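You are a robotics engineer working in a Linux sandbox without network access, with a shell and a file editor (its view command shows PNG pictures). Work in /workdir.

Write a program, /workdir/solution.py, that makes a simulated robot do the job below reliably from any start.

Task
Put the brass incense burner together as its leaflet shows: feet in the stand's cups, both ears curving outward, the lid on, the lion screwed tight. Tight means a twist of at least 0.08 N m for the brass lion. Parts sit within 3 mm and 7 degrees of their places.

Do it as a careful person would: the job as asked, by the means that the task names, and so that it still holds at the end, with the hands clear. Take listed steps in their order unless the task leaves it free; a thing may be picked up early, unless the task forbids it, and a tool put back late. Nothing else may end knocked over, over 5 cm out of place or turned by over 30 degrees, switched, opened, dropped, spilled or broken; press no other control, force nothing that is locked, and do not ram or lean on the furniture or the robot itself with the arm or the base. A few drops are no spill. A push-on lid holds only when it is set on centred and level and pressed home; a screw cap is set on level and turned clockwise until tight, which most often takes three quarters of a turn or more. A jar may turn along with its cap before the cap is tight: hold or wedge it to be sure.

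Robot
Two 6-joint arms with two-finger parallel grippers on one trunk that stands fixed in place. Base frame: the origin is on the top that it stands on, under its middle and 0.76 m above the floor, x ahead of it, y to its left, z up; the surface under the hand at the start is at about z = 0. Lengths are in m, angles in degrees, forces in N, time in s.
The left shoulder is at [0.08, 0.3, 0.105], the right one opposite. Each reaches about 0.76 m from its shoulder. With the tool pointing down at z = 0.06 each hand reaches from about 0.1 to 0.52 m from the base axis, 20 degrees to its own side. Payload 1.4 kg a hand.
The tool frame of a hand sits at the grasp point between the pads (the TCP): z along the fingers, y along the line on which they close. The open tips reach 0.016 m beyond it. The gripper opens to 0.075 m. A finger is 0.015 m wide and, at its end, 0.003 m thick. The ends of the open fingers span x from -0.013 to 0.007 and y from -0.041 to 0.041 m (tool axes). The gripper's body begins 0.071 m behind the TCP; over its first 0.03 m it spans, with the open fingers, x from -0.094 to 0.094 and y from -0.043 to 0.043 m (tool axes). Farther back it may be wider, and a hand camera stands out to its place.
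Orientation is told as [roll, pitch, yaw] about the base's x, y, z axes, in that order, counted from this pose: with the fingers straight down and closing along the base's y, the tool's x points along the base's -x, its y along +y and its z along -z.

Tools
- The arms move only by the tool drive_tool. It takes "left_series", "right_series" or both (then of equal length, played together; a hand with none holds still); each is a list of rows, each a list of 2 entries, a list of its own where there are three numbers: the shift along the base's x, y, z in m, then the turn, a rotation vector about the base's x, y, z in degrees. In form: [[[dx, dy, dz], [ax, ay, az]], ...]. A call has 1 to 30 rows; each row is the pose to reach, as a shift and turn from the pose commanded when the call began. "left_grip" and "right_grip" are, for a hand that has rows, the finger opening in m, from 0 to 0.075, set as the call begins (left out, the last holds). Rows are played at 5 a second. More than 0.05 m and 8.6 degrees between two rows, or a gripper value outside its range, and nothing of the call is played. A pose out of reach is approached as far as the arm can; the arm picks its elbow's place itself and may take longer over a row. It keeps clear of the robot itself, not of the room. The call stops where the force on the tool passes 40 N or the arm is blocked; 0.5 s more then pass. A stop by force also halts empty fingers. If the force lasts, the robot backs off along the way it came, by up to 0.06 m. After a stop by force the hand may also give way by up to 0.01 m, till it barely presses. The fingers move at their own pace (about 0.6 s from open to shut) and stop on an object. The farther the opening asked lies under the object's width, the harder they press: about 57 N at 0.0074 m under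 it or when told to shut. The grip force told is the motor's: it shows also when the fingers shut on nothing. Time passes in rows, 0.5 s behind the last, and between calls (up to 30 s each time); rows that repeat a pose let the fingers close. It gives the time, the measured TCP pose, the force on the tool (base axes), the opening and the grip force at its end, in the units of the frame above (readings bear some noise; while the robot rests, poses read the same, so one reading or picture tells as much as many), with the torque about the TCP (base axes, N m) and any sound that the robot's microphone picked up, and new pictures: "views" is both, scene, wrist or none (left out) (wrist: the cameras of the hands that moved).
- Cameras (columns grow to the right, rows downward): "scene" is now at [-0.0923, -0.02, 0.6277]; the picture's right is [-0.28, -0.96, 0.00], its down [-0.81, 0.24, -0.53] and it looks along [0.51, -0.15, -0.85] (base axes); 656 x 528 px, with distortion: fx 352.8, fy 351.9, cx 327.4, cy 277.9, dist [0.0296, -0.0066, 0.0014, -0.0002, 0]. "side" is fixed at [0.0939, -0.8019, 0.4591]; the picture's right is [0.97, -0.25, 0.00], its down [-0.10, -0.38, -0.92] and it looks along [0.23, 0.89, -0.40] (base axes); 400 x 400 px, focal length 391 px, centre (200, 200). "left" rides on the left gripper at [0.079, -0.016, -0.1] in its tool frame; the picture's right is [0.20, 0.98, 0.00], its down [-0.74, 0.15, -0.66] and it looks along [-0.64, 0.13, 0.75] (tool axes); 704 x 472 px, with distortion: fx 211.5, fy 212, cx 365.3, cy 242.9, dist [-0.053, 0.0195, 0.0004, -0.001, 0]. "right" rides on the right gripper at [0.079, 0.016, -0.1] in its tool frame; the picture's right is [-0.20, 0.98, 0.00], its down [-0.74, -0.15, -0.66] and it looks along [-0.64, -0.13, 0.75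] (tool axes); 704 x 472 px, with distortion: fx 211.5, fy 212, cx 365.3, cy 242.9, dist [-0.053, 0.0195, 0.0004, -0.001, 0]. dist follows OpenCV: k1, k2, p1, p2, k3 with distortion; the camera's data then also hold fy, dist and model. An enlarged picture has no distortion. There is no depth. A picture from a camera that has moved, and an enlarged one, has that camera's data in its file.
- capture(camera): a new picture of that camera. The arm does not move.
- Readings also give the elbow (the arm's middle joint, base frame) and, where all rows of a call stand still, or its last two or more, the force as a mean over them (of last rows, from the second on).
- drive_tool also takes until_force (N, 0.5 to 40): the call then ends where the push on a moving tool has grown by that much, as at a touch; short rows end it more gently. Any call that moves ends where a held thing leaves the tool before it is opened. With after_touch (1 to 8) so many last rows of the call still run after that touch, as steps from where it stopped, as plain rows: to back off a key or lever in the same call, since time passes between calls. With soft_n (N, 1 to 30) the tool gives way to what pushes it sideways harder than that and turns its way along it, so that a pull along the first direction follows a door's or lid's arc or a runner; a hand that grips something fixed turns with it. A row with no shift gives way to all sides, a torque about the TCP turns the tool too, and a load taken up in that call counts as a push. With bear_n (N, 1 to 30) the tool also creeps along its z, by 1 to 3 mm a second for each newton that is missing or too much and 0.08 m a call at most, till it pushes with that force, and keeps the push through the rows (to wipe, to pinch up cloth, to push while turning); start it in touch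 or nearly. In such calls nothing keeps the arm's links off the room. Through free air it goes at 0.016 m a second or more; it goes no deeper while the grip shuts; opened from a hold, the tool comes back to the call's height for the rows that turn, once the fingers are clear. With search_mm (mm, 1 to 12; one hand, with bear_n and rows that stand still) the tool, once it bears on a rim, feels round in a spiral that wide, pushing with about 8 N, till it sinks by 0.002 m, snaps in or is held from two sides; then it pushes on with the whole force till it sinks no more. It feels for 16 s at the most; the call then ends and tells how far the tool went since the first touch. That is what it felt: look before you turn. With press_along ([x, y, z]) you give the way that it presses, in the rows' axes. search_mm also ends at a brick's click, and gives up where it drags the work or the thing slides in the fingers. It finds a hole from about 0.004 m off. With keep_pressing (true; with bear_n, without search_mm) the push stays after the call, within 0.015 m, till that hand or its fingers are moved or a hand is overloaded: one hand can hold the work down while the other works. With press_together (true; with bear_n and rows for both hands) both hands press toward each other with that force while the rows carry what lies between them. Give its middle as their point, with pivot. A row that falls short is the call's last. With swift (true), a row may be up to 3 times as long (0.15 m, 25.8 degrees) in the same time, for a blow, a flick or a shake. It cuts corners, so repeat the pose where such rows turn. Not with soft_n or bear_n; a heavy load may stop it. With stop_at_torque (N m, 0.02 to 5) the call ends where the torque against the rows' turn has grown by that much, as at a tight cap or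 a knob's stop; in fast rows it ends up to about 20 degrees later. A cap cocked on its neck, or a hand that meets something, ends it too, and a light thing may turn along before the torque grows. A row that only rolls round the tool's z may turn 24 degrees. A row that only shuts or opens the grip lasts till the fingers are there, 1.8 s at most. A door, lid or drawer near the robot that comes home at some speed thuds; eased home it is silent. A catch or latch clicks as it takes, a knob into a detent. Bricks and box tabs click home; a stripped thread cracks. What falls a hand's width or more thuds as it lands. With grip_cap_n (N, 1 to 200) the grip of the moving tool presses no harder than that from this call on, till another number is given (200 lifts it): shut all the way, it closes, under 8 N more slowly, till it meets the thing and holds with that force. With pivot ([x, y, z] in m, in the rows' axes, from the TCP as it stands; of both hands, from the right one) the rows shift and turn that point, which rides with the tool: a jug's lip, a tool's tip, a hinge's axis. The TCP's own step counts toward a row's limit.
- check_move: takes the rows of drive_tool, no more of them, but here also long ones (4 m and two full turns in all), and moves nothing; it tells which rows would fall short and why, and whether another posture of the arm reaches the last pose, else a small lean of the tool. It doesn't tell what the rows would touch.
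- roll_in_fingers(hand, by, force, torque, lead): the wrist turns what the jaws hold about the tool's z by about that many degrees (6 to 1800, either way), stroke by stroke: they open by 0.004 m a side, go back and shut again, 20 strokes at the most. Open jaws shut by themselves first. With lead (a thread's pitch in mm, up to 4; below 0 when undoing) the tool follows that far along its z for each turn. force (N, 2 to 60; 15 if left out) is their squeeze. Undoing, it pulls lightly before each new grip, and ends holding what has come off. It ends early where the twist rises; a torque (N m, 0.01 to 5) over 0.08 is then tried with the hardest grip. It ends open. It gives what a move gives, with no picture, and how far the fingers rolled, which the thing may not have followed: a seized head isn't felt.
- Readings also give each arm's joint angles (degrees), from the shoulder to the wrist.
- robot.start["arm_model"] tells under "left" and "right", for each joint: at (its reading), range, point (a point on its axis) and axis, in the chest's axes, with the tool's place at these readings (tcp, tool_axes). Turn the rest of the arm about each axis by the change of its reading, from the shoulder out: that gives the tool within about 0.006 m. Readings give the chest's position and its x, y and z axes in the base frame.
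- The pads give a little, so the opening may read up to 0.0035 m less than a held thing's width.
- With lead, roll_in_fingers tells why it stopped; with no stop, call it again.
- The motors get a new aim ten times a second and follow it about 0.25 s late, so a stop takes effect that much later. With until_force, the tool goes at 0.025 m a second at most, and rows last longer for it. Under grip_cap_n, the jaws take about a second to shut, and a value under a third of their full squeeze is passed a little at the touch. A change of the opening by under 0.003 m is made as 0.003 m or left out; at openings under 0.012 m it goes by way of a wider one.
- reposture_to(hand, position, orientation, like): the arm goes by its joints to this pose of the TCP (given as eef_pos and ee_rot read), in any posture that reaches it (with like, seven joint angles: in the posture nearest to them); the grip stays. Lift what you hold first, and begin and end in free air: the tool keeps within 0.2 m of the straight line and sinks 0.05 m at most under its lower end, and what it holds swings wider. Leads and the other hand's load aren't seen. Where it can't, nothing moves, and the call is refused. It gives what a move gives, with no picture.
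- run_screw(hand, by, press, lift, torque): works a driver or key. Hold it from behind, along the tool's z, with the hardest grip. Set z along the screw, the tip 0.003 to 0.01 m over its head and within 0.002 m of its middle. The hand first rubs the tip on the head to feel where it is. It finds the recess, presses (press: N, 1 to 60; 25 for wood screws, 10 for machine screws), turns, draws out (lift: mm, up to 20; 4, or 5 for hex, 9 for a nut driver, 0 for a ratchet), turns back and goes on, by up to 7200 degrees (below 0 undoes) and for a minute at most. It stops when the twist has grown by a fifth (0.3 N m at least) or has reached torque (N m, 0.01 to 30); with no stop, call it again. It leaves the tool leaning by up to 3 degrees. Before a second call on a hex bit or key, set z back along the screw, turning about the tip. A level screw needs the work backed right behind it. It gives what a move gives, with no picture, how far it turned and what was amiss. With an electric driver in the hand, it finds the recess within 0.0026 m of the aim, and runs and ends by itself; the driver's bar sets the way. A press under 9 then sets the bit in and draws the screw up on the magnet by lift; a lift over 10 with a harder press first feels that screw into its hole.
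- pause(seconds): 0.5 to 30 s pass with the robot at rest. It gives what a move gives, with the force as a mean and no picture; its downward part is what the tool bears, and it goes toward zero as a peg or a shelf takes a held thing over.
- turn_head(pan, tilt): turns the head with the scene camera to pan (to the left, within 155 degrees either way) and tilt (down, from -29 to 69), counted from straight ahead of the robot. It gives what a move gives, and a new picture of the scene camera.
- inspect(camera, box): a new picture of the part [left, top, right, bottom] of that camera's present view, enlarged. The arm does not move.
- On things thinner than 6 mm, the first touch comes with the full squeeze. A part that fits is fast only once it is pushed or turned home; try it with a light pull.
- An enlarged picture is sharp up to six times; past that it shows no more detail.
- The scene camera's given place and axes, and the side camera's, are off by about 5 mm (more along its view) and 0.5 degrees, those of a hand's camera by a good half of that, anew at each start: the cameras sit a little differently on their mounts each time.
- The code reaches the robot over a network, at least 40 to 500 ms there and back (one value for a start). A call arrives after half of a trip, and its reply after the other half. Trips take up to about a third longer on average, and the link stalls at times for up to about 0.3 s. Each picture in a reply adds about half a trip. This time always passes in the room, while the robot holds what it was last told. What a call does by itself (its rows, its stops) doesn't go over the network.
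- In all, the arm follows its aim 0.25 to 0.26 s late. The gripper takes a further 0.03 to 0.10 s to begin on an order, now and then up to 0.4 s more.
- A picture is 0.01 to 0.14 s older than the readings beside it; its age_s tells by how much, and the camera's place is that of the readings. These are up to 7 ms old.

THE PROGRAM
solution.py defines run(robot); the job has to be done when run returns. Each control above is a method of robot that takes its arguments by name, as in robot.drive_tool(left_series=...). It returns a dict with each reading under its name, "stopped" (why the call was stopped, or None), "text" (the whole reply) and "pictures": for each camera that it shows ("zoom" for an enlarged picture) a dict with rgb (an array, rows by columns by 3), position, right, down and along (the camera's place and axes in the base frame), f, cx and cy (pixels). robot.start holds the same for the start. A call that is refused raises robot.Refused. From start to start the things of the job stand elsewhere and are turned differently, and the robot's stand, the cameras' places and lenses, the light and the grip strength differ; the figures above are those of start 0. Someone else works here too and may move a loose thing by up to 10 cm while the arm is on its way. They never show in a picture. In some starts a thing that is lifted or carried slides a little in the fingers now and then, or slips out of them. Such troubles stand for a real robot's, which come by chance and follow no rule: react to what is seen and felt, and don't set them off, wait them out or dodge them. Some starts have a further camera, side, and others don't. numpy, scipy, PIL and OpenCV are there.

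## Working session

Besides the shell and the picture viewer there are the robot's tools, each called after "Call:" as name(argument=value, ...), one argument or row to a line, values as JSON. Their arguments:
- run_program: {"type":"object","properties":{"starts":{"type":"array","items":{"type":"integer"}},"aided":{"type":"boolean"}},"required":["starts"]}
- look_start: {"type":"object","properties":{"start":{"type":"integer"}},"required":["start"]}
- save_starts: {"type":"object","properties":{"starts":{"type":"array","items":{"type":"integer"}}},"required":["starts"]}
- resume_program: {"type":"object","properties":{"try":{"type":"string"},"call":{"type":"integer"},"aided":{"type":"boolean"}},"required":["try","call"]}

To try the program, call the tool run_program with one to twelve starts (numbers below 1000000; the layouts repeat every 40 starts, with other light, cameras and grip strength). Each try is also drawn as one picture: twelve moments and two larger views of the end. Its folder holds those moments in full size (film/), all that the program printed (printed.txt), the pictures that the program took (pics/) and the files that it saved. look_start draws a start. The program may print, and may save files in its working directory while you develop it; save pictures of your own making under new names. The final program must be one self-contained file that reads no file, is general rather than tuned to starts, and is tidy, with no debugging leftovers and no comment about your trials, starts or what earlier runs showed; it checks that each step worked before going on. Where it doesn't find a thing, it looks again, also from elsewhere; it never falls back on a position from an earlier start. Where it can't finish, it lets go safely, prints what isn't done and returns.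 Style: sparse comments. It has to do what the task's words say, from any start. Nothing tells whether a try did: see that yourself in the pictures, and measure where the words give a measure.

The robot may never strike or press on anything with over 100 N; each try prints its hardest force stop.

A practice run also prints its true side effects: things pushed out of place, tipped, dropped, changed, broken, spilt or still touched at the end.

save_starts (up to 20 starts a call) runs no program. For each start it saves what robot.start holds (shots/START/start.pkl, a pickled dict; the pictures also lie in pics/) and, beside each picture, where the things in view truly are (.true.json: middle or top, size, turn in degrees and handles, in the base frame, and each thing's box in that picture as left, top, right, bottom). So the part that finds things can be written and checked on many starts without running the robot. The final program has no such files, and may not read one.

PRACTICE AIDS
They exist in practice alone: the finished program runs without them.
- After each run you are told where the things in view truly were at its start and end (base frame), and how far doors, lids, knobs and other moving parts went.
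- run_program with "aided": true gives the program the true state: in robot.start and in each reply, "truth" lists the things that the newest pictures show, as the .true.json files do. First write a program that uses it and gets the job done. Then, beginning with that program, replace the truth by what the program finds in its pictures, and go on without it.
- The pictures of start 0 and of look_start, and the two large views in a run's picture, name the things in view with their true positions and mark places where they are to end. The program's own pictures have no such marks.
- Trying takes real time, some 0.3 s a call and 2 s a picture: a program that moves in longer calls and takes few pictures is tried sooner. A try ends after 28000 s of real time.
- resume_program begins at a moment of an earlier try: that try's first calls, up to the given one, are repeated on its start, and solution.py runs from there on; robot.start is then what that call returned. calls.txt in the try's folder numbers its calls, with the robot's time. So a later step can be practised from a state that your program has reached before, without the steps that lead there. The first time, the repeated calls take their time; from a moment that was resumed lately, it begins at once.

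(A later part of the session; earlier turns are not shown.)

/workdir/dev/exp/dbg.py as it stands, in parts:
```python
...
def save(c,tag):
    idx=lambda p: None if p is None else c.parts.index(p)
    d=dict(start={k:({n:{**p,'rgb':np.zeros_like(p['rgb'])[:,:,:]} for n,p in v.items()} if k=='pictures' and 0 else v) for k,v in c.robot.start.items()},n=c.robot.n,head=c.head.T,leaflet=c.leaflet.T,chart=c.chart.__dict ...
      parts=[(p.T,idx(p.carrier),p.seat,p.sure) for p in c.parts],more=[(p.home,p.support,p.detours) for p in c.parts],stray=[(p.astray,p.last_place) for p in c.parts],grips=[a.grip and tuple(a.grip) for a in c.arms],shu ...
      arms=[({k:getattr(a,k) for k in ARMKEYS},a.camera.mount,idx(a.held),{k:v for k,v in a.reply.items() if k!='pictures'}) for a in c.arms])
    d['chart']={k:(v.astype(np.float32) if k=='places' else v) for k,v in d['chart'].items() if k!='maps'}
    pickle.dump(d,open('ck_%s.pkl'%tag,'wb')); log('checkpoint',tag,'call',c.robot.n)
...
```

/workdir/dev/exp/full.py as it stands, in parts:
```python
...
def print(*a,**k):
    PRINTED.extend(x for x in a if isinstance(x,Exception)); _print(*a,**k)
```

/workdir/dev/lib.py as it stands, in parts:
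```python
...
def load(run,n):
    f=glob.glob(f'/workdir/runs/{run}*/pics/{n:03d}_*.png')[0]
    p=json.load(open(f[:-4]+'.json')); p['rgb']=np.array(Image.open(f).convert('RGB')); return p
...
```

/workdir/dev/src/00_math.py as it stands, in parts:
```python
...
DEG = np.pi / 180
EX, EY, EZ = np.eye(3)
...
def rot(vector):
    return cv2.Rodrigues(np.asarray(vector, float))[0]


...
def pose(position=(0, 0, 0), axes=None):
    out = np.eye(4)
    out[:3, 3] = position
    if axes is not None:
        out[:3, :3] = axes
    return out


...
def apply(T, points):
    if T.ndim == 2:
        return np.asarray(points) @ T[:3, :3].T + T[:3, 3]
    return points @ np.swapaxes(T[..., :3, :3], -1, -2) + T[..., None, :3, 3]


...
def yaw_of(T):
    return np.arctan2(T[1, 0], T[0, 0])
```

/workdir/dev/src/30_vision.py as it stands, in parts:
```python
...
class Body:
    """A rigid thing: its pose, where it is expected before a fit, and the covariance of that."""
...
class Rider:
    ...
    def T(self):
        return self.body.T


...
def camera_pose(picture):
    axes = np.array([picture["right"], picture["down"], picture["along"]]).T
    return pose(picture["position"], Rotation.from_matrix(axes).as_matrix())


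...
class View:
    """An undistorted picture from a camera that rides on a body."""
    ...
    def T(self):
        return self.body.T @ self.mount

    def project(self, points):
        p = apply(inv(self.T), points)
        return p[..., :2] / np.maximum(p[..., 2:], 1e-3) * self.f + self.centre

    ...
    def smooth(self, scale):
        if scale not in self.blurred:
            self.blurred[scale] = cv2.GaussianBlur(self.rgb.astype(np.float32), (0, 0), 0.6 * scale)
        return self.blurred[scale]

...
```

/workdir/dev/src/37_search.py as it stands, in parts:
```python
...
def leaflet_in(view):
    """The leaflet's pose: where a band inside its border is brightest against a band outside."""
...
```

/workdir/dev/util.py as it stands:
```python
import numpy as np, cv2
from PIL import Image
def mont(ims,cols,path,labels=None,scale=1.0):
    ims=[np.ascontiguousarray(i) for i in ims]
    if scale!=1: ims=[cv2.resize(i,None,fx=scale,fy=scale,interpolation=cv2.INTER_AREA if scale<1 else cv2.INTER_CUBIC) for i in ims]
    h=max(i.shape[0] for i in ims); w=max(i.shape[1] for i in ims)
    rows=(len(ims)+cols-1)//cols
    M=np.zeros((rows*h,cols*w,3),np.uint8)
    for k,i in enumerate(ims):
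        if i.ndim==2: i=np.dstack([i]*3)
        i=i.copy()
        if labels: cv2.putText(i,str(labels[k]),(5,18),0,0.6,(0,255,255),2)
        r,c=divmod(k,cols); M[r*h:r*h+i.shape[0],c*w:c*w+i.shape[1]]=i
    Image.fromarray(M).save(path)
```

Call:
save_starts(
  starts=[30,31,32,33,35,36,37,38,39],
)

```text
shots/30: start.pkl, pics/000_scene.true.json, pics/000_right.true.json, pics/000_left.true.json, pics/000_side.true.json
shots/31: start.pkl, pics/000_scene.true.json, pics/000_right.true.json, pics/000_left.true.json, pics/000_side.true.json
shots/32: start.pkl, pics/000_scene.true.json, pics/000_right.true.json, pics/000_left.true.json, pics/000_side.true.json
shots/33: start.pkl, pics/000_scene.true.json, pics/000_right.true.json, pics/000_left.true.json, pics/000_side.true.json
shots/35: start.pkl, pics/000_scene.true.json, pics/000_right.true.json, pics/000_left.true.json, pics/000_side.true.json
shots/36: start.pkl, pics/000_scene.true.json, pics/000_right.true.json, pics/000_left.true.json, pics/000_side.true.json
shots/37: start.pkl, pics/000_scene.true.json, pics/000_right.true.json, pics/000_left.true.json, pics/000_side.true.json
shots/38: start.pkl, pics/000_scene.true.json, pics/000_right.true.json, pics/000_left.true.json, pics/000_side.true.json
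shots/39: start.pkl, pics/000_scene.true.json, pics/000_right.true.json, pics/000_left.true.json, pics/000_side.true.json
```

```bash
cd /workdir/dev; export OMP_NUM_THREADS=1 OPENBLAS_NUM_THREADS=1; ls ../runs | tail -20; ls ../runs/046_start34/pics | head -12; head -12 ../runs/046_start34/calls.txt | cut -c1-150
cat > t80.py <<'E'
from lib import *
import os
def true(n): return json.load(open(f'/workdir/shots/{n%40}/pics/000_scene.true.json'))['things']
def first_scene(d):
    f=[f for f in sorted(glob.glob(d+'/pics/*_scene.png')) if not f.endswith('/000_scene.png')][0]
    p=json.load(open(f[:-4]+'.json')); p['rgb']=np.array(Image.open(f).convert('RGB')); return p,f
seen={}
for d in sorted(glob.glob('/workdir/runs/04[3-7]_start*')):
    if os.path.isdir(d): seen.setdefault(int(d.split('start')[1])%40,d)
if __name__=='__main__':
  for n,d in sorted(seen.items()):
    p,f=first_scene(d); v=View(p,Body(camera_pose(p))); T=leaflet_in(v)
    c=apply(T,np.array([0,0.0965,0]))
    print(n,os.path.basename(f),'found %.3f %.3f %4.0f'%(c[0],c[1],yaw_of(T)/DEG),'|',*['%s %.3f %.3f %4.0f;'%(t['name'][:6],*t['centre'][:2],t['yaw']) for t in true(n) if 'leaflet' in t['name']],[t['name'] for t in true(n) if not any(k in t['name'] for k in('burner','lion','ear block','leaflet'))])
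E
python3 t80.py
```

```text
045_start109
045_start120
045_start121
045_start122
046_start123
046_start124
046_start30
046_start31
046_start32
046_start33
046_start34
046_start35
046_start36
046_start37
046_start38
046_start39
047_start123
047_start33
047_start35
047_start39
000_left.json
000_left.png
000_right.json
000_right.png
000_scene.json
000_scene.png
000_side.json
000_side.png
006_zoom.json
006_zoom.png
007_zoom.json
007_zoom.png
1 0.8 s reposture_to
2 1.6 s reposture_to
3 8.7 s drive_tool
4 13.3 s drive_tool
5 13.3 s inspect
6 13.4 s inspect
7 13.6 s inspect
8 13.7 s inspect
9 13.8 s capture
10 30.2 s drive_tool
11 32.0 s drive_tool
12 32.1 s inspect
0 011_scene.png found 0.599 -0.138  -86 | burner 0.599 -0.140  -90; ['dining chair']
1 011_scene.png found 0.521 0.187  -45 | burner 0.526 0.187  -46; sweets 0.637 0.397  135; ['dining chair']
2 011_scene.png found 0.550 -0.130  -90 | burner 0.549 -0.140  -90; []
3 011_scene.png found 0.526 0.109  -46 | burner 0.527 0.111  -46; sweets 0.637 0.326  135; ['lotus seed dish', 'dining chair']
4 011_scene.png found 0.554 0.126  -47 | burner 0.522 0.112  -45; sweets 0.637 0.326  135; ['dining chair']
5 010_scene.png found 0.519 0.189  -45 | burner 0.528 0.188  -46; sweets 0.637 0.397  135; ['dining chair']
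6 011_scene.png found 0.527 0.185  -45 | burner 0.524 0.185  -45; sweets 0.637 0.397  135; ['dining chair']
7 011_scene.png found 0.527 0.113  -44 | burner 0.522 0.112  -45; sweets 0.637 0.326  135; ['lotus seed dish', 'dining chair']
8 011_scene.png found 0.496 0.091  -45 | burner 0.487 0.077  -45; sweets 0.602 0.291  135; ['lotus seed dish', 'dining chair', 'dining chair', 'sweets box lid']
9 011_scene.png found 0.562 -0.142  -91 | burner 0.549 -0.140  -90; []
10 010_scene.png found 0.528 0.196  -45 | burner 0.522 0.183  -45; sweets 0.637 0.397  135; ['dining chair']
11 011_scene.png found 0.596 -0.148  -88 | burner 0.599 -0.140  -90; ['dining chair', 'dining chair']
12 011_scene.png found 0.496 0.230  -45 | burner 0.487 0.218  -45; sweets 0.602 0.432  135; ['dining chair']
13 011_scene.png found 0.525 0.180  -45 | burner 0.522 0.183  -45; sweets 0.637 0.397  135; ['dining chair']
14 011_scene.png found 0.527 0.180  -45 | burner 0.522 0.183  -45; sweets 0.637 0.397  135; ['dining chair']
15 011_scene.png found 0.490 0.077  -44 | burner 0.487 0.077  -45; sweets 0.602 0.291  135; ['lotus seed dish', 'dining chair', 'dining chair', 'sweets box lid']
16 011_scene.png found 0.517 0.180  -45 | burner 0.524 0.184  -45; sweets 0.637 0.397  135; ['dining chair']
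17 011_scene.png found 0.522 0.194  -45 | burner 0.525 0.186  -46; sweets 0.637 0.397  135; ['dining chair']
18 011_scene.png found 0.520 0.121  -45 | burner 0.522 0.112  -45; sweets 0.637 0.326  135; ['lotus seed dish', 'dining chair']
19 011_scene.png found 0.538 0.186  -45 | burner 0.522 0.183  -45; sweets 0.637 0.397  135; ['dining chair']
20 011_scene.png found 0.538 0.123  -46 | burner 0.522 0.112  -45; sweets 0.637 0.326  135; ['lotus seed dish', 'dining chair']
21 011_scene.png found 0.488 0.219  -45 | burner 0.487 0.218  -45; sweets 0.602 0.432  135; ['dining chair']
22 011_scene.png found 0.541 0.127  -45 | burner 0.522 0.112  -45; sweets 0.637 0.326  135; ['dining chair']
23 011_scene.png found 0.503 0.229  -46 | burner 0.487 0.218  -45; sweets 0.602 0.432  135; ['dining chair']
24 011_scene.png found 0.539 0.187  -45 | burner 0.522 0.183  -45; sweets 0.637 0.397  135; ['dining chair']
25 011_scene.png found 0.539 0.189  -44 | burner 0.522 0.183  -45; sweets 0.637 0.397  135; ['dining chair']
26 011_scene.png found 0.531 0.184  -45 | burner 0.523 0.183  -45; sweets 0.637 0.397  135; ['dining chair']
27 011_scene.png found 0.539 0.182  -45 | burner 0.522 0.183  -45; sweets 0.637 0.397  135; ['dining chair']
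28 011_scene.png found 0.482 0.216  -46 | burner 0.487 0.218  -45; sweets 0.602 0.432  135; ['dining chair']
29 011_scene.png found 0.552 0.207  -46 | burner 0.524 0.185  -45; sweets 0.637 0.397  135; ['dining chair']
30 011_scene.png found 0.525 0.183  -45 | burner 0.523 0.183  -45; sweets 0.637 0.397  135; ['dining chair']
31 011_scene.png found 0.530 0.204  -46 | burner 0.522 0.183  -45; sweets 0.637 0.397  135; ['dining chair']
32 011_scene.png found 0.541 0.196  -46 | burner 0.526 0.187  -46; sweets 0.637 0.397  135; ['dining chair']
33 011_scene.png found 0.535 0.193  -46 | burner 0.522 0.183  -45; sweets 0.637 0.397  135; ['dining chair']
34 010_scene.png found 0.431 0.088  -23 | sweets 0.567 0.326  135; burner 0.682 0.034   38; ['lotus seed dish', 'dining chair']
35 011_scene.png found 0.548 0.197  -45 | burner 0.522 0.183  -45; sweets 0.637 0.397  135; ['dining chair']
36 011_scene.png found 0.516 0.187  -45 | burner 0.523 0.184  -45; sweets 0.637 0.397  135; ['dining chair']
37 011_scene.png found 0.526 0.208  -46 | burner 0.523 0.184  -45; sweets 0.637 0.397  135; ['dining chair']
38 011_scene.png found 0.489 0.139  -41 | burner 0.487 0.148  -45; sweets 0.602 0.362  135; ['dining chair']
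39 011_scene.png found 0.514 0.186  -45 | burner 0.522 0.183  -45; sweets 0.637 0.397  135; ['dining chair']
```

```bash
cd /workdir/dev; export OMP_NUM_THREADS=1 OPENBLAS_NUM_THREADS=1; cat > t81.py <<'E'
from t80 import *
ims=[]
for n in (34,30,8,0):
    p,f=first_scene(seen[n]); v=View(p,Body(camera_pose(p))); T=leaflet_in(v); im=p['rgb'].copy()
    P=v.project(apply(T,np.array([[-0.21,0,0],[0.21,0,0],[0.21,0.136,0.265],[-0.21,0.136,0.265]])))
    cv2.polylines(im,[P.astype(np.int32)],True,(255,0,0),1); ims.append(cv2.resize(im,(656,528)))
Image.fromarray(np.vstack([np.hstack(ims[:2]),np.hstack(ims[2:])])).save('/tmp/m.png')
E
python3 t81.py
```

```text
(no output)
```

View /tmp/m.png

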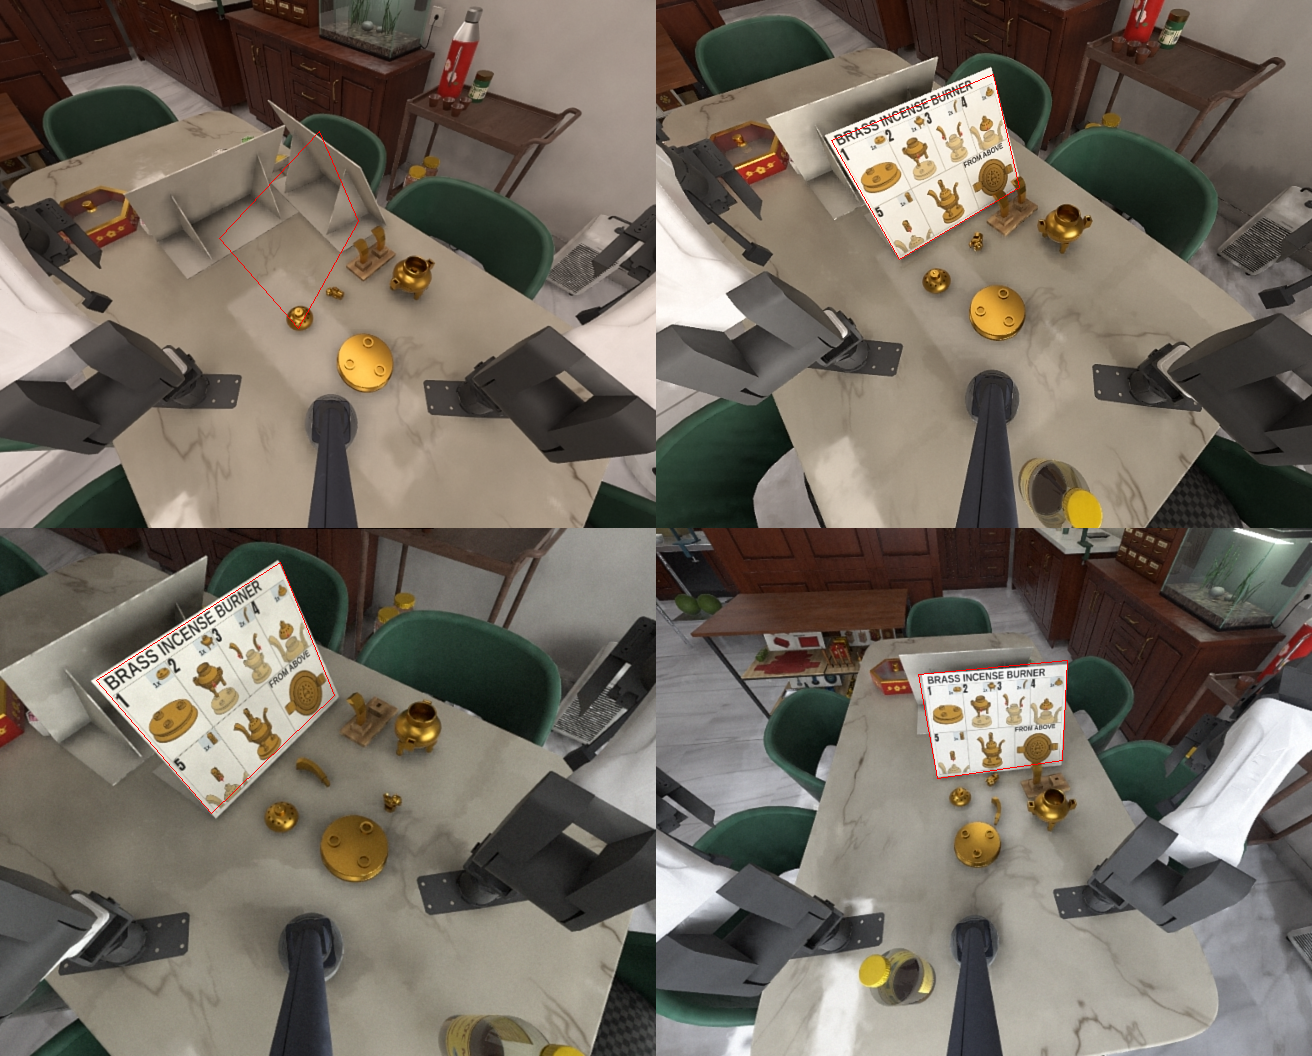

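```bash
cd /workdir/dev; export OMP_NUM_THREADS=1 OPENBLAS_NUM_THREADS=1; cat > t82.py <<'E'
from t80 import *
def contrast(view,T,band=0.005):
    along = np.linspace(0.05, 0.95, 10)[:, None]; board = pose(axes=rot(EX * 63 * DEG))
    bright = np.log(view.smooth(max(1, round(band * view.f[0] / 1.6))).max(2) + 10); v=[]
    for inset in (band, -band):
        corners = np.array([[-1, 0, 0], [1, 0, 0], [1, 1, 0], [-1, 1, 0]]) * [0.21 - inset, 0.297 - 2 * inset, 0]
        ring = np.vstack([a + along * (b - a) for a, b in zip(corners, np.roll(corners, -1, 0))])
        v.append(cv2.remap(bright, view.project(apply(T@board, ring + inset * EY))[None].astype(np.float32), None,cv2.INTER_LINEAR, borderMode=cv2.BORDER_REPLICATE)[0])
    return np.clip(v[0]-v[1],-0.3,0.25).mean()
out=[]
for d in sorted(glob.glob('/workdir/runs/04[3-7]_start*')):
    if not os.path.isdir(d): continue
    p,f=first_scene(d); v=View(p,Body(camera_pose(p))); T=leaflet_in(v); out.append('%s %.2f/%.2f'%(d.split('start')[1],contrast(v,T,0.003),contrast(v,T,0.008)))
print('; '.join(out))
for n in (34,74,114,154,194,234,274,314):
    p=pickle.load(open(f'/workdir/shots/{n}/start.pkl','rb'))['pictures']['scene']; v=View(p,Body(camera_pose(p))); T=leaflet_in(v)
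    t=[t for t in json.load(open(f'/workdir/shots/{n}/pics/000_scene.true.json'))['things'] if t['name']=='burner leaflet'][0]
    print(n,T[:2,3],round(yaw_of(T)/DEG),'%.2f/%.2f'%(contrast(v,T,0.003),contrast(v,T,0.008)),t['centre'],t['yaw'],t['tilt'])
E
python3 t82.py; cat src/55_paths.py
```

```text
58 0.19/0.25; 66 0.16/0.18; 67 0.17/0.21; 80 0.19/0.23; 81 0.24/0.23; 82 0.24/0.23; 83 0.17/0.14; 84 0.15/0.18; 85 0.24/0.25; 86 0.21/0.25; 87 0.19/0.25; 88 0.15/0.18; 100 0.15/0.17; 89 0.18/0.23; 90 0.18/0.23; 91 0.22/0.23; 92 0.13/0.15; 93 0.17/0.13; 94 0.19/0.24; 95 0.20/0.24; 96 0.22/0.24; 97 0.21/0.24; 98 0.17/0.21; 99 0.15/0.16; 101 0.22/0.25; 102 0.18/0.20; 103 0.15/0.18; 104 0.17/0.21; 105 0.14/0.10; 106 0.15/0.19; 107 0.15/0.19; 108 0.24/0.25; 109 0.16/0.20; 120 0.14/0.18; 121 0.12/0.15; 122 0.14/0.18; 123 0.19/0.21; 124 0.20/0.25; 30 0.16/0.13; 31 0.14/0.16; 32 0.17/0.22; 33 0.16/0.20; 34 0.04/0.06; 35 0.14/0.17; 36 0.23/0.25; 37 0.17/0.20; 38 0.19/0.22; 39 0.24/0.24; 123 0.19/0.21; 33 0.16/0.20; 35 0.14/0.17; 39 0.24/0.24
34 [0.47 0.11] -149 0.07/0.10 [0.682, 0.034, 0.134] 38.0 1
74 [0.54 0.16] -142 0.07/0.07 [0.682, 0.034, 0.134] 38.0 1
114 [0.57 0.16] -144 0.07/0.09 [0.682, 0.034, 0.134] 38.0 1
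154 [0.54 0.32] -108 0.06/0.06 [0.682, 0.034, 0.134] 38.0 1
194 [0.64 0.41] -123 0.08/0.08 [0.682, 0.034, 0.134] 38.0 1
234 [0.27 0.14] -17 0.05/0.07 [0.682, 0.034, 0.134] 38.0 1
274 [0.48 0.1 ] -150 0.08/0.10 [0.682, 0.034, 0.134] 38.0 1
314 [0.57 0.18] -143 0.08/0.08 [0.682, 0.034, 0.134] 38.0 1


# ---------------------------------------------------------------- moving among things

POST = Shape([rod([0, 0, 0], [0, 0, 600], 48), rod([0, 0, 0], [0, 0, 30], 66)], spacing=8)
ARM_FOOT = Shape([rod([0, 0, 0], [0, 0, 140], 68),
                  capped([oblong(0, 0, 0, 38, 102), oblong(0, 0, 10, 38, 102), oblong(0, 0, 70, 38, 40)])], spacing=8)
APPROACH, HOVER, OVERHEAD = 0.06, 0.04, 0.12


class Blocked(Trouble):
    """An arm has stayed where it is, for want of a clear way."""


def backed(hand, way, lift=0.5):
    """The hand drawn back, and somewhat up, from a grip."""
    return shifted(hand, way * unit(lift * EZ - hand[..., :3, 2]))


def distance(bodies, centres, radii, far):
    """The least distance of sets of balls from some bodies, up to far."""
    points, sizes = centres.reshape(-1, 3), np.broadcast_to(radii, centres.shape[:-1]).ravel()
    least = np.full(len(points), far)
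    for body in bodies:
        local, shape = apply(inv(body.T), points), body.shape
        near = (np.abs(local - shape.middle) - shape.half).max(1) < sizes + far
        for tree, group in zip(shape.trees, (near & (sizes < 0.005), near & (sizes >= 0.005))):
            if group.any():
                found = tree.query(local[group], distance_upper_bound=sizes[group].max() + far)[0]
                least[group] = np.minimum(least[group], found - sizes[group])
    return least.reshape(centres.shape[:-1]).min(-1)


def apart(centres, radii, others, other_radii):
    """The least distance of sets of balls from one other set."""
    gaps = (cdist(centres.reshape(-1, 3), others.reshape(-1, 3)) - other_radii).min(1)
    return (gaps.reshape(centres.shape[:-1]) - radii).min(-1)


class Cell(Table):
    """The table with the two arms that move over it."""

    def __init__(self, robot):
        super().__init__(robot)
        self.fixtures = [Body(np.eye(4), POST), *(Body(pose([*arm.chain.base[:2], 0]), ARM_FOOT) for arm in self.arms)]

    def obstacles(self, *but):
        held = [arm.held for arm in self.arms]
        things = [*self.placed(), self.leaflet] if self.leaflet else []
        return [body for body in things if body not in but and body not in held] + self.fixtures

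    def other(self, arm):
        return self.arms[arm is self.arms[0]]

    def clearance(self, arm, path, gap, bodies):
        """How near the arm and its load come to the table, the bodies or the other arm, at each posture of a path."""
        other, (centres, radii) = self.other(arm), arm.volume(path, gap)
        return np.min([distance(bodies, centres, radii, 0.03), (centres[..., 2] - radii).min(1),
                       apart(centres, radii, *other.volume([other.q], other.gap))], 0)

    def routes(self, arm, goal):
        yield []
        ends = [arm.true(q) for q in (arm.q, goal)]
        for reach in (1, 0.36, 0.27):
            for height in (0.08, 0.12, 0.16, 0.2, 0.24, 0.28):
                stops = []
                for T in ends:
                    out = T[:3, 3] - [*arm.chain.base[:2], T[2, 3]]
                    inward = out * min(reach / np.linalg.norm(out) - 1, 0)
                    stops.append(arm.eased(shifted(T, inward + EZ * max(height - T[2, 3], 0))))
                if not np.isnan(stops).any() and height > min(T[2, 3] for T in ends):
                    yield stops
        high = [arm.tucked(arm.bearing(apply(T, arm.chain.wrist))) for T in ends]
        lifted = [arm.eased(shifted(T, 0.07 * EZ)) for T in ends]
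        yield high
        if not np.isnan(lifted).any():
            yield [lifted[0], *high, lifted[1]]
        for step in np.random.default_rng(0).normal(0, [12, 20, 20, 35, 20, 20], (60, 6)) * DEG:
            if np.isfinite(arm.strain(arm.q + step)):
                yield from ([arm.q + step], [arm.q + step, *high])
            if np.isfinite(arm.strain(goal + step)):
                yield from ([goal + step], [*high, goal + step])

    def travel(self, arm, goal, gap=None):
        """Takes the first clear route to these joint angles, and looks round before it goes down among the things."""
        if np.isnan(goal).any():
            raise Trouble("a pose is out of reach")
        arm.expect()
        bodies, width, pace = self.obstacles(), max(arm.gap, gap or 0), 0.6 if arm.held else 1
        ends = np.array([arm.chain.fk(q)[:3, 3] for q in (arm.q, goal)])
        at_ends, best = self.clearance(arm, [arm.q, goal], width, bodies), (-0.012, None)
        level = arm.held is self.bowl and np.linalg.norm(arm.leaning(goal)) < 15 * DEG
        for stops in self.routes(arm, goal):
            path = []
            for a, b in zip([arm.q, *stops], [*stops, goal]):
                length = np.linalg.norm(arm.chain.fk(a)[:3, 3] - arm.chain.fk(b)[:3, 3])
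                path += between(a, b, int(max(length / 0.025, np.abs(a - b).max() / (5 * DEG)) / pace) + 1)
            path = arm.levelled(path) if level else path
            away = np.linalg.norm(np.array([arm.chain.fk(q)[:3, 3] for q in path])[:, None] - ends, axis=2)
            needed = np.minimum((at_ends + 0.1 * away - MM).min(1), 0.02)
            worst = (self.clearance(arm, path, width, bodies) - needed).min()
            if level:
                worst = min(worst, 0.005 * (15 * DEG - max(np.linalg.norm(arm.leaning(q)) for q in path)))
            best = max(best, (worst, path), key=first)
            if worst >= 0:
                break
        if best[1] is None:
            raise Blocked(f"there is no clear way for the {arm.side} arm")
        path = best[1]
        centres, radii = arm.volume(path, width)
        overhead = np.flatnonzero((centres[..., 2] - radii).min(1) > OVERHEAD).max(initial=-1) + 1
        if overhead:
            arm.follow(path[:overhead], grip=gap)
        if path[overhead:]:
            self.glance(arm)
            arm.follow(path[overhead:], grip=gap)
        if np.abs(arm.q - goal).max() > 5 * DEG:
            arm.resync()
            raise Trouble(f"the {arm.side} arm did not get there")

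    def line(self, arm, T, step):
        """The postures that move the hand straight to a pose, or None if the joints do not allow it."""
        start = arm.true(arm.q)
        way = offset(T, start)
        n = int(max(np.linalg.norm(way[:3]) / step, np.linalg.norm(way[3:]) / (4 * DEG))) + 1
        path = [arm.joints_for(nudge(start, way * k / n)) for k in range(1, n + 1)]
        return path if (arm.chain.room(np.array(path)) >= min(arm.chain.room(arm.q), 0)).all() else None

    def slide(self, arm, T, step=0.006, **options):
        path = self.line(arm, T, step)
        if not path:
            raise Trouble("a pose is out of reach")
        arm.follow(path, **options)
        return path[-1]

    def back_off(self, arm):
        """Draws the hand out of where it is, by the way that leaves the most room."""
        arm.expect()
        hand, bodies = arm.true(arm.q), self.obstacles()
        if self.clearance(arm, [arm.q], arm.gap, bodies)[0] > 0.025:
            return
        for way in (HOVER, HOVER / 2) if arm.held else (APPROACH, APPROACH / 2):
            ends = [shifted(hand, way * EZ)] if arm.held else [backed(hand, way, lift) for lift in (0.5, 0, 2)]
            paths = list(filter(None, (self.line(arm, T, 0.006) for T in ends)))
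            if paths:
                return arm.follow(max(paths, key=lambda path: np.minimum(
                    self.clearance(arm, path, arm.gap, bodies), 0.008).mean()), learn=False)

    def park(self, *arms):
        for arm in arms:
            if np.abs(arm.q - arm.parking).max() > 5 * DEG:
                self.travel(arm, arm.parking)

    def search(self, wanted):
        """Looks for parts with the hands' cameras, from several places, till they are found."""
        if not wanted:
            return
        place = wanted[0].last_place if wanted[0].T is None else wanted[0].middle
        arms = sorted(self.arms, key=lambda arm: (bool(arm.held), -arm.outward * place[1]))
        for (swing, radius), arm in itertools.product(((0, 0.2), (-0.6, 0.3), (0.6, 0.3)), arms):
            if all(part.sure for part in wanted):
                break
            bearing = np.clip(arm.bearing(place), -65 * DEG, 65 * DEG) + swing * arm.outward
            spot = [*arm.chain.base[:2] + radius * np.array([np.cos(bearing), np.sin(bearing)]), 0.22]
            with contextlib.suppress(Trouble):
                self.travel(arm, arm.eased(heading_pose(spot, np.arctan2(*(place - spot)[1::-1]), 10 * DEG)))
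                arm.expect()
                for name, camera in ((arm.side, arm.camera), ("scene", self.camera)):
                    missing = [part for part in self.parts if self.loose(part) and not part.sure]
                    if view := missing and self.wide_view(name, camera):
                        self.find(view, missing)
            self.park(arm)

    def calibrate(self, arm):
        """Finds the hand's camera against the fingers, then the hand against the table."""
        bearing = np.clip(arm.bearing(self.stand.T[:3, 3]) + 0.2 * np.sin(2 * arm.misses), -70 * DEG, 70 * DEG)
        for swing, radius, height, tilt in ((0, 0.2, 0.22, 20), (-0.45, 0.24, 0.2, 25)):
            self.travel(arm, arm.tucked(bearing - swing * arm.outward, radius, height, tilt), OPEN)
            arm.expect()
            if not swing:
                fingers = Body(np.eye(4), fingers_shape(arm.gap / MM))
                camera = Body(arm.camera.mount, None, doubt(3.5, 3.5, 0.05, 0.05))
                view = self.zoom(arm.side, arm.camera, apply(arm.hand.T, fingers.shape.cloud[
                    fingers.shape.cloud[:, 2] > -0.03] * 1.2))
                view.body, view.mount = camera, np.eye(4)
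                if max(fit([view], [fingers], [camera], [Body(np.eye(4), PALM)], (7, 4, 2, 1)).values()) > 0.3:
                    arm.camera.mount = camera.T
            self.look(arm, [*self.burner(), *(p for p in (self.bowl, self.lid) if self.loose(p) and p.sure)])
        arm.calibrated = True
```

```bash
cd /workdir/dev; export OMP_NUM_THREADS=1 OPENBLAS_NUM_THREADS=1; grep -n "def smooth" -A8 src/30_vision.py; cat > t83.py <<'E'
from t80 import *
K=int(sys.argv[1]); W=float(sys.argv[2])
def leaflet_in(view):
    along = np.linspace(0.05, 0.95, 10)[:, None]
    board = pose(axes=rot(EX * 63 * DEG))
    best, grid = np.array([0.5, 0, -90 * DEG]), np.array([0.25, 0.4, 75 * DEG])
    blank = cv2.morphologyEx(np.log(view.smooth(1).max(2) + 10), cv2.MORPH_CLOSE, np.ones((K, K)))
    for band, counts in ((0.016, (36, 56, 31)), (0.006, (13, 13, 13)), (0.003, (9, 9, 9))):
        bright = cv2.GaussianBlur(blank, (0, 0), band * view.f[0] / 2)
        rings = []
        for inset in (band, -band):
            corners = np.array([[-1, 0, 0], [1, 0, 0], [1, 1, 0], [-1, 1, 0]]) * [0.21 - inset, 0.297 - 2 * inset, 0]
            ring = np.vstack([a + along * (b - a) for a, b in zip(corners, np.roll(corners, -1, 0))])
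            rings.append(apply(board, ring + inset * EY))
        xs, ys, yaws = (c + np.linspace(-g, g, n) for c, g, n in zip(best, grid, counts))
        places = np.array([(x, y, 0) for x in xs for y in ys])[:, None]
        scores = []
        for yaw in yaws:
            inner, outer = (cv2.remap(bright, view.project(places + ring @ rot(EZ * yaw).T).astype(np.float32), None,
                                      cv2.INTER_LINEAR, borderMode=cv2.BORDER_REPLICATE) for ring in rings)
            scores.append(np.clip(inner - outer, -0.3, 0.25).mean(1) + W * (inner.mean(1)-np.median(blank)))
        k, i = np.unravel_index(np.argmax(scores), np.shape(scores))
        best, grid = np.array([*places[i, 0, :2], yaws[k]]), 3 * grid / (np.array(counts) - 1)
    return np.max(scores),pose([*best[:2], 0], rot(EZ * best[2]))
out=[];E=[]
for d in sorted(glob.glob('/workdir/runs/04[3-6]_start*')):
    if not os.path.isdir(d): continue
    n=int(d.split('start')[1])
    p,f=first_scene(d); v=View(p,Body(camera_pose(p))); s,T=leaflet_in(v); t=[t for t in true(n) if t['name']=='burner leaflet'][0]
    e=np.linalg.norm(apply(T,np.array([0,0.0965,0]))[:2]-t['centre'][:2]); out.append('%d %.2f %.0f'%(n,s,e*1000)); E.append(e)
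print('; '.join(out)); print('median',np.median(E),'sorted',np.sort(E)[-6:]*1000)
for n in (34,74,114,154,194,234,274,314):
    p=pickle.load(open(f'/workdir/shots/{n}/start.pkl','rb'))['pictures']['scene']; v=View(p,Body(camera_pose(p))); s,T=leaflet_in(v)
    print(n,'%.2f'%s,end='; ')
print()
E
(python3 t83.py 9 0.15 > /tmp/a1.txt &  python3 t83.py 15 0.15 > /tmp/a2.txt; wait); cat /tmp/a1.txt /tmp/a2.txt
```

```text
75:    def smooth(self, scale):
76-        if scale not in self.blurred:
77-            self.blurred[scale] = cv2.GaussianBlur(self.rgb.astype(np.float32), (0, 0), 0.6 * scale)
78-        return self.blurred[scale]
79-
80-    def hidden(self, points, bodies):
81-        """Which of these points lie behind one of the bodies."""
82-        eye = self.T[:3, 3]
83-        covered = np.zeros(len(points), bool)
58 0.25 10; 66 0.20 8; 67 0.26 16; 80 0.22 7; 81 0.27 4; 82 0.27 10; 83 0.20 15; 84 0.23 32; 85 0.28 8; 86 0.25 3; 87 0.28 2; 88 0.25 16; 100 0.21 19; 89 0.28 11; 90 0.24 12; 91 0.26 7; 92 0.19 15; 93 0.19 8; 94 0.25 4; 95 0.25 3; 96 0.28 9; 97 0.30 9; 98 0.25 24; 99 0.22 16; 101 0.29 1; 102 0.24 21; 103 0.23 17; 104 0.23 16; 105 0.15 37; 106 0.23 12; 107 0.23 13; 108 0.29 6; 109 0.26 24; 120 0.21 16; 121 0.12 17; 122 0.21 6; 123 0.27 15; 124 0.27 9; 30 0.22 19; 31 0.20 23; 32 0.25 14; 33 0.23 16; 34 0.07 413; 35 0.20 29; 36 0.26 6; 37 0.21 24; 38 0.26 9; 39 0.29 8
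median 0.012496410116902931 sorted [ 24.15  24.16  29.25  31.75  37.37 413.28]
34 0.04; 74 0.07; 114 0.06; 154 0.04; 194 0.05; 234 0.07; 274 0.04; 314 0.07; 
58 0.24 10; 66 0.19 8; 67 0.25 17; 80 0.20 9; 81 0.26 3; 82 0.26 10; 83 0.19 15; 84 0.23 32; 85 0.27 8; 86 0.23 4; 87 0.26 2; 88 0.24 16; 100 0.20 19; 89 0.26 12; 90 0.24 12; 91 0.24 7; 92 0.17 15; 93 0.18 17; 94 0.23 5; 95 0.23 5; 96 0.27 9; 97 0.29 9; 98 0.25 22; 99 0.21 15; 101 0.27 2; 102 0.23 21; 103 0.22 18; 104 0.22 17; 105 0.15 38; 106 0.22 12; 107 0.23 12; 108 0.26 3; 109 0.25 24; 120 0.20 16; 121 0.16 31; 122 0.21 11; 123 0.26 16; 124 0.26 7; 30 0.21 19; 31 0.16 39; 32 0.24 14; 33 0.23 16; 34 0.06 416; 35 0.20 29; 36 0.25 6; 37 0.20 24; 38 0.26 8; 39 0.26 8
median 0.01300214744789829 sorted [ 29.25  31.24  31.75  38.47  38.94 416.26]
34 0.06; 74 0.07; 114 0.06; 154 0.06; 194 0.04; 234 0.08; 274 0.04; 314 0.06; 
```

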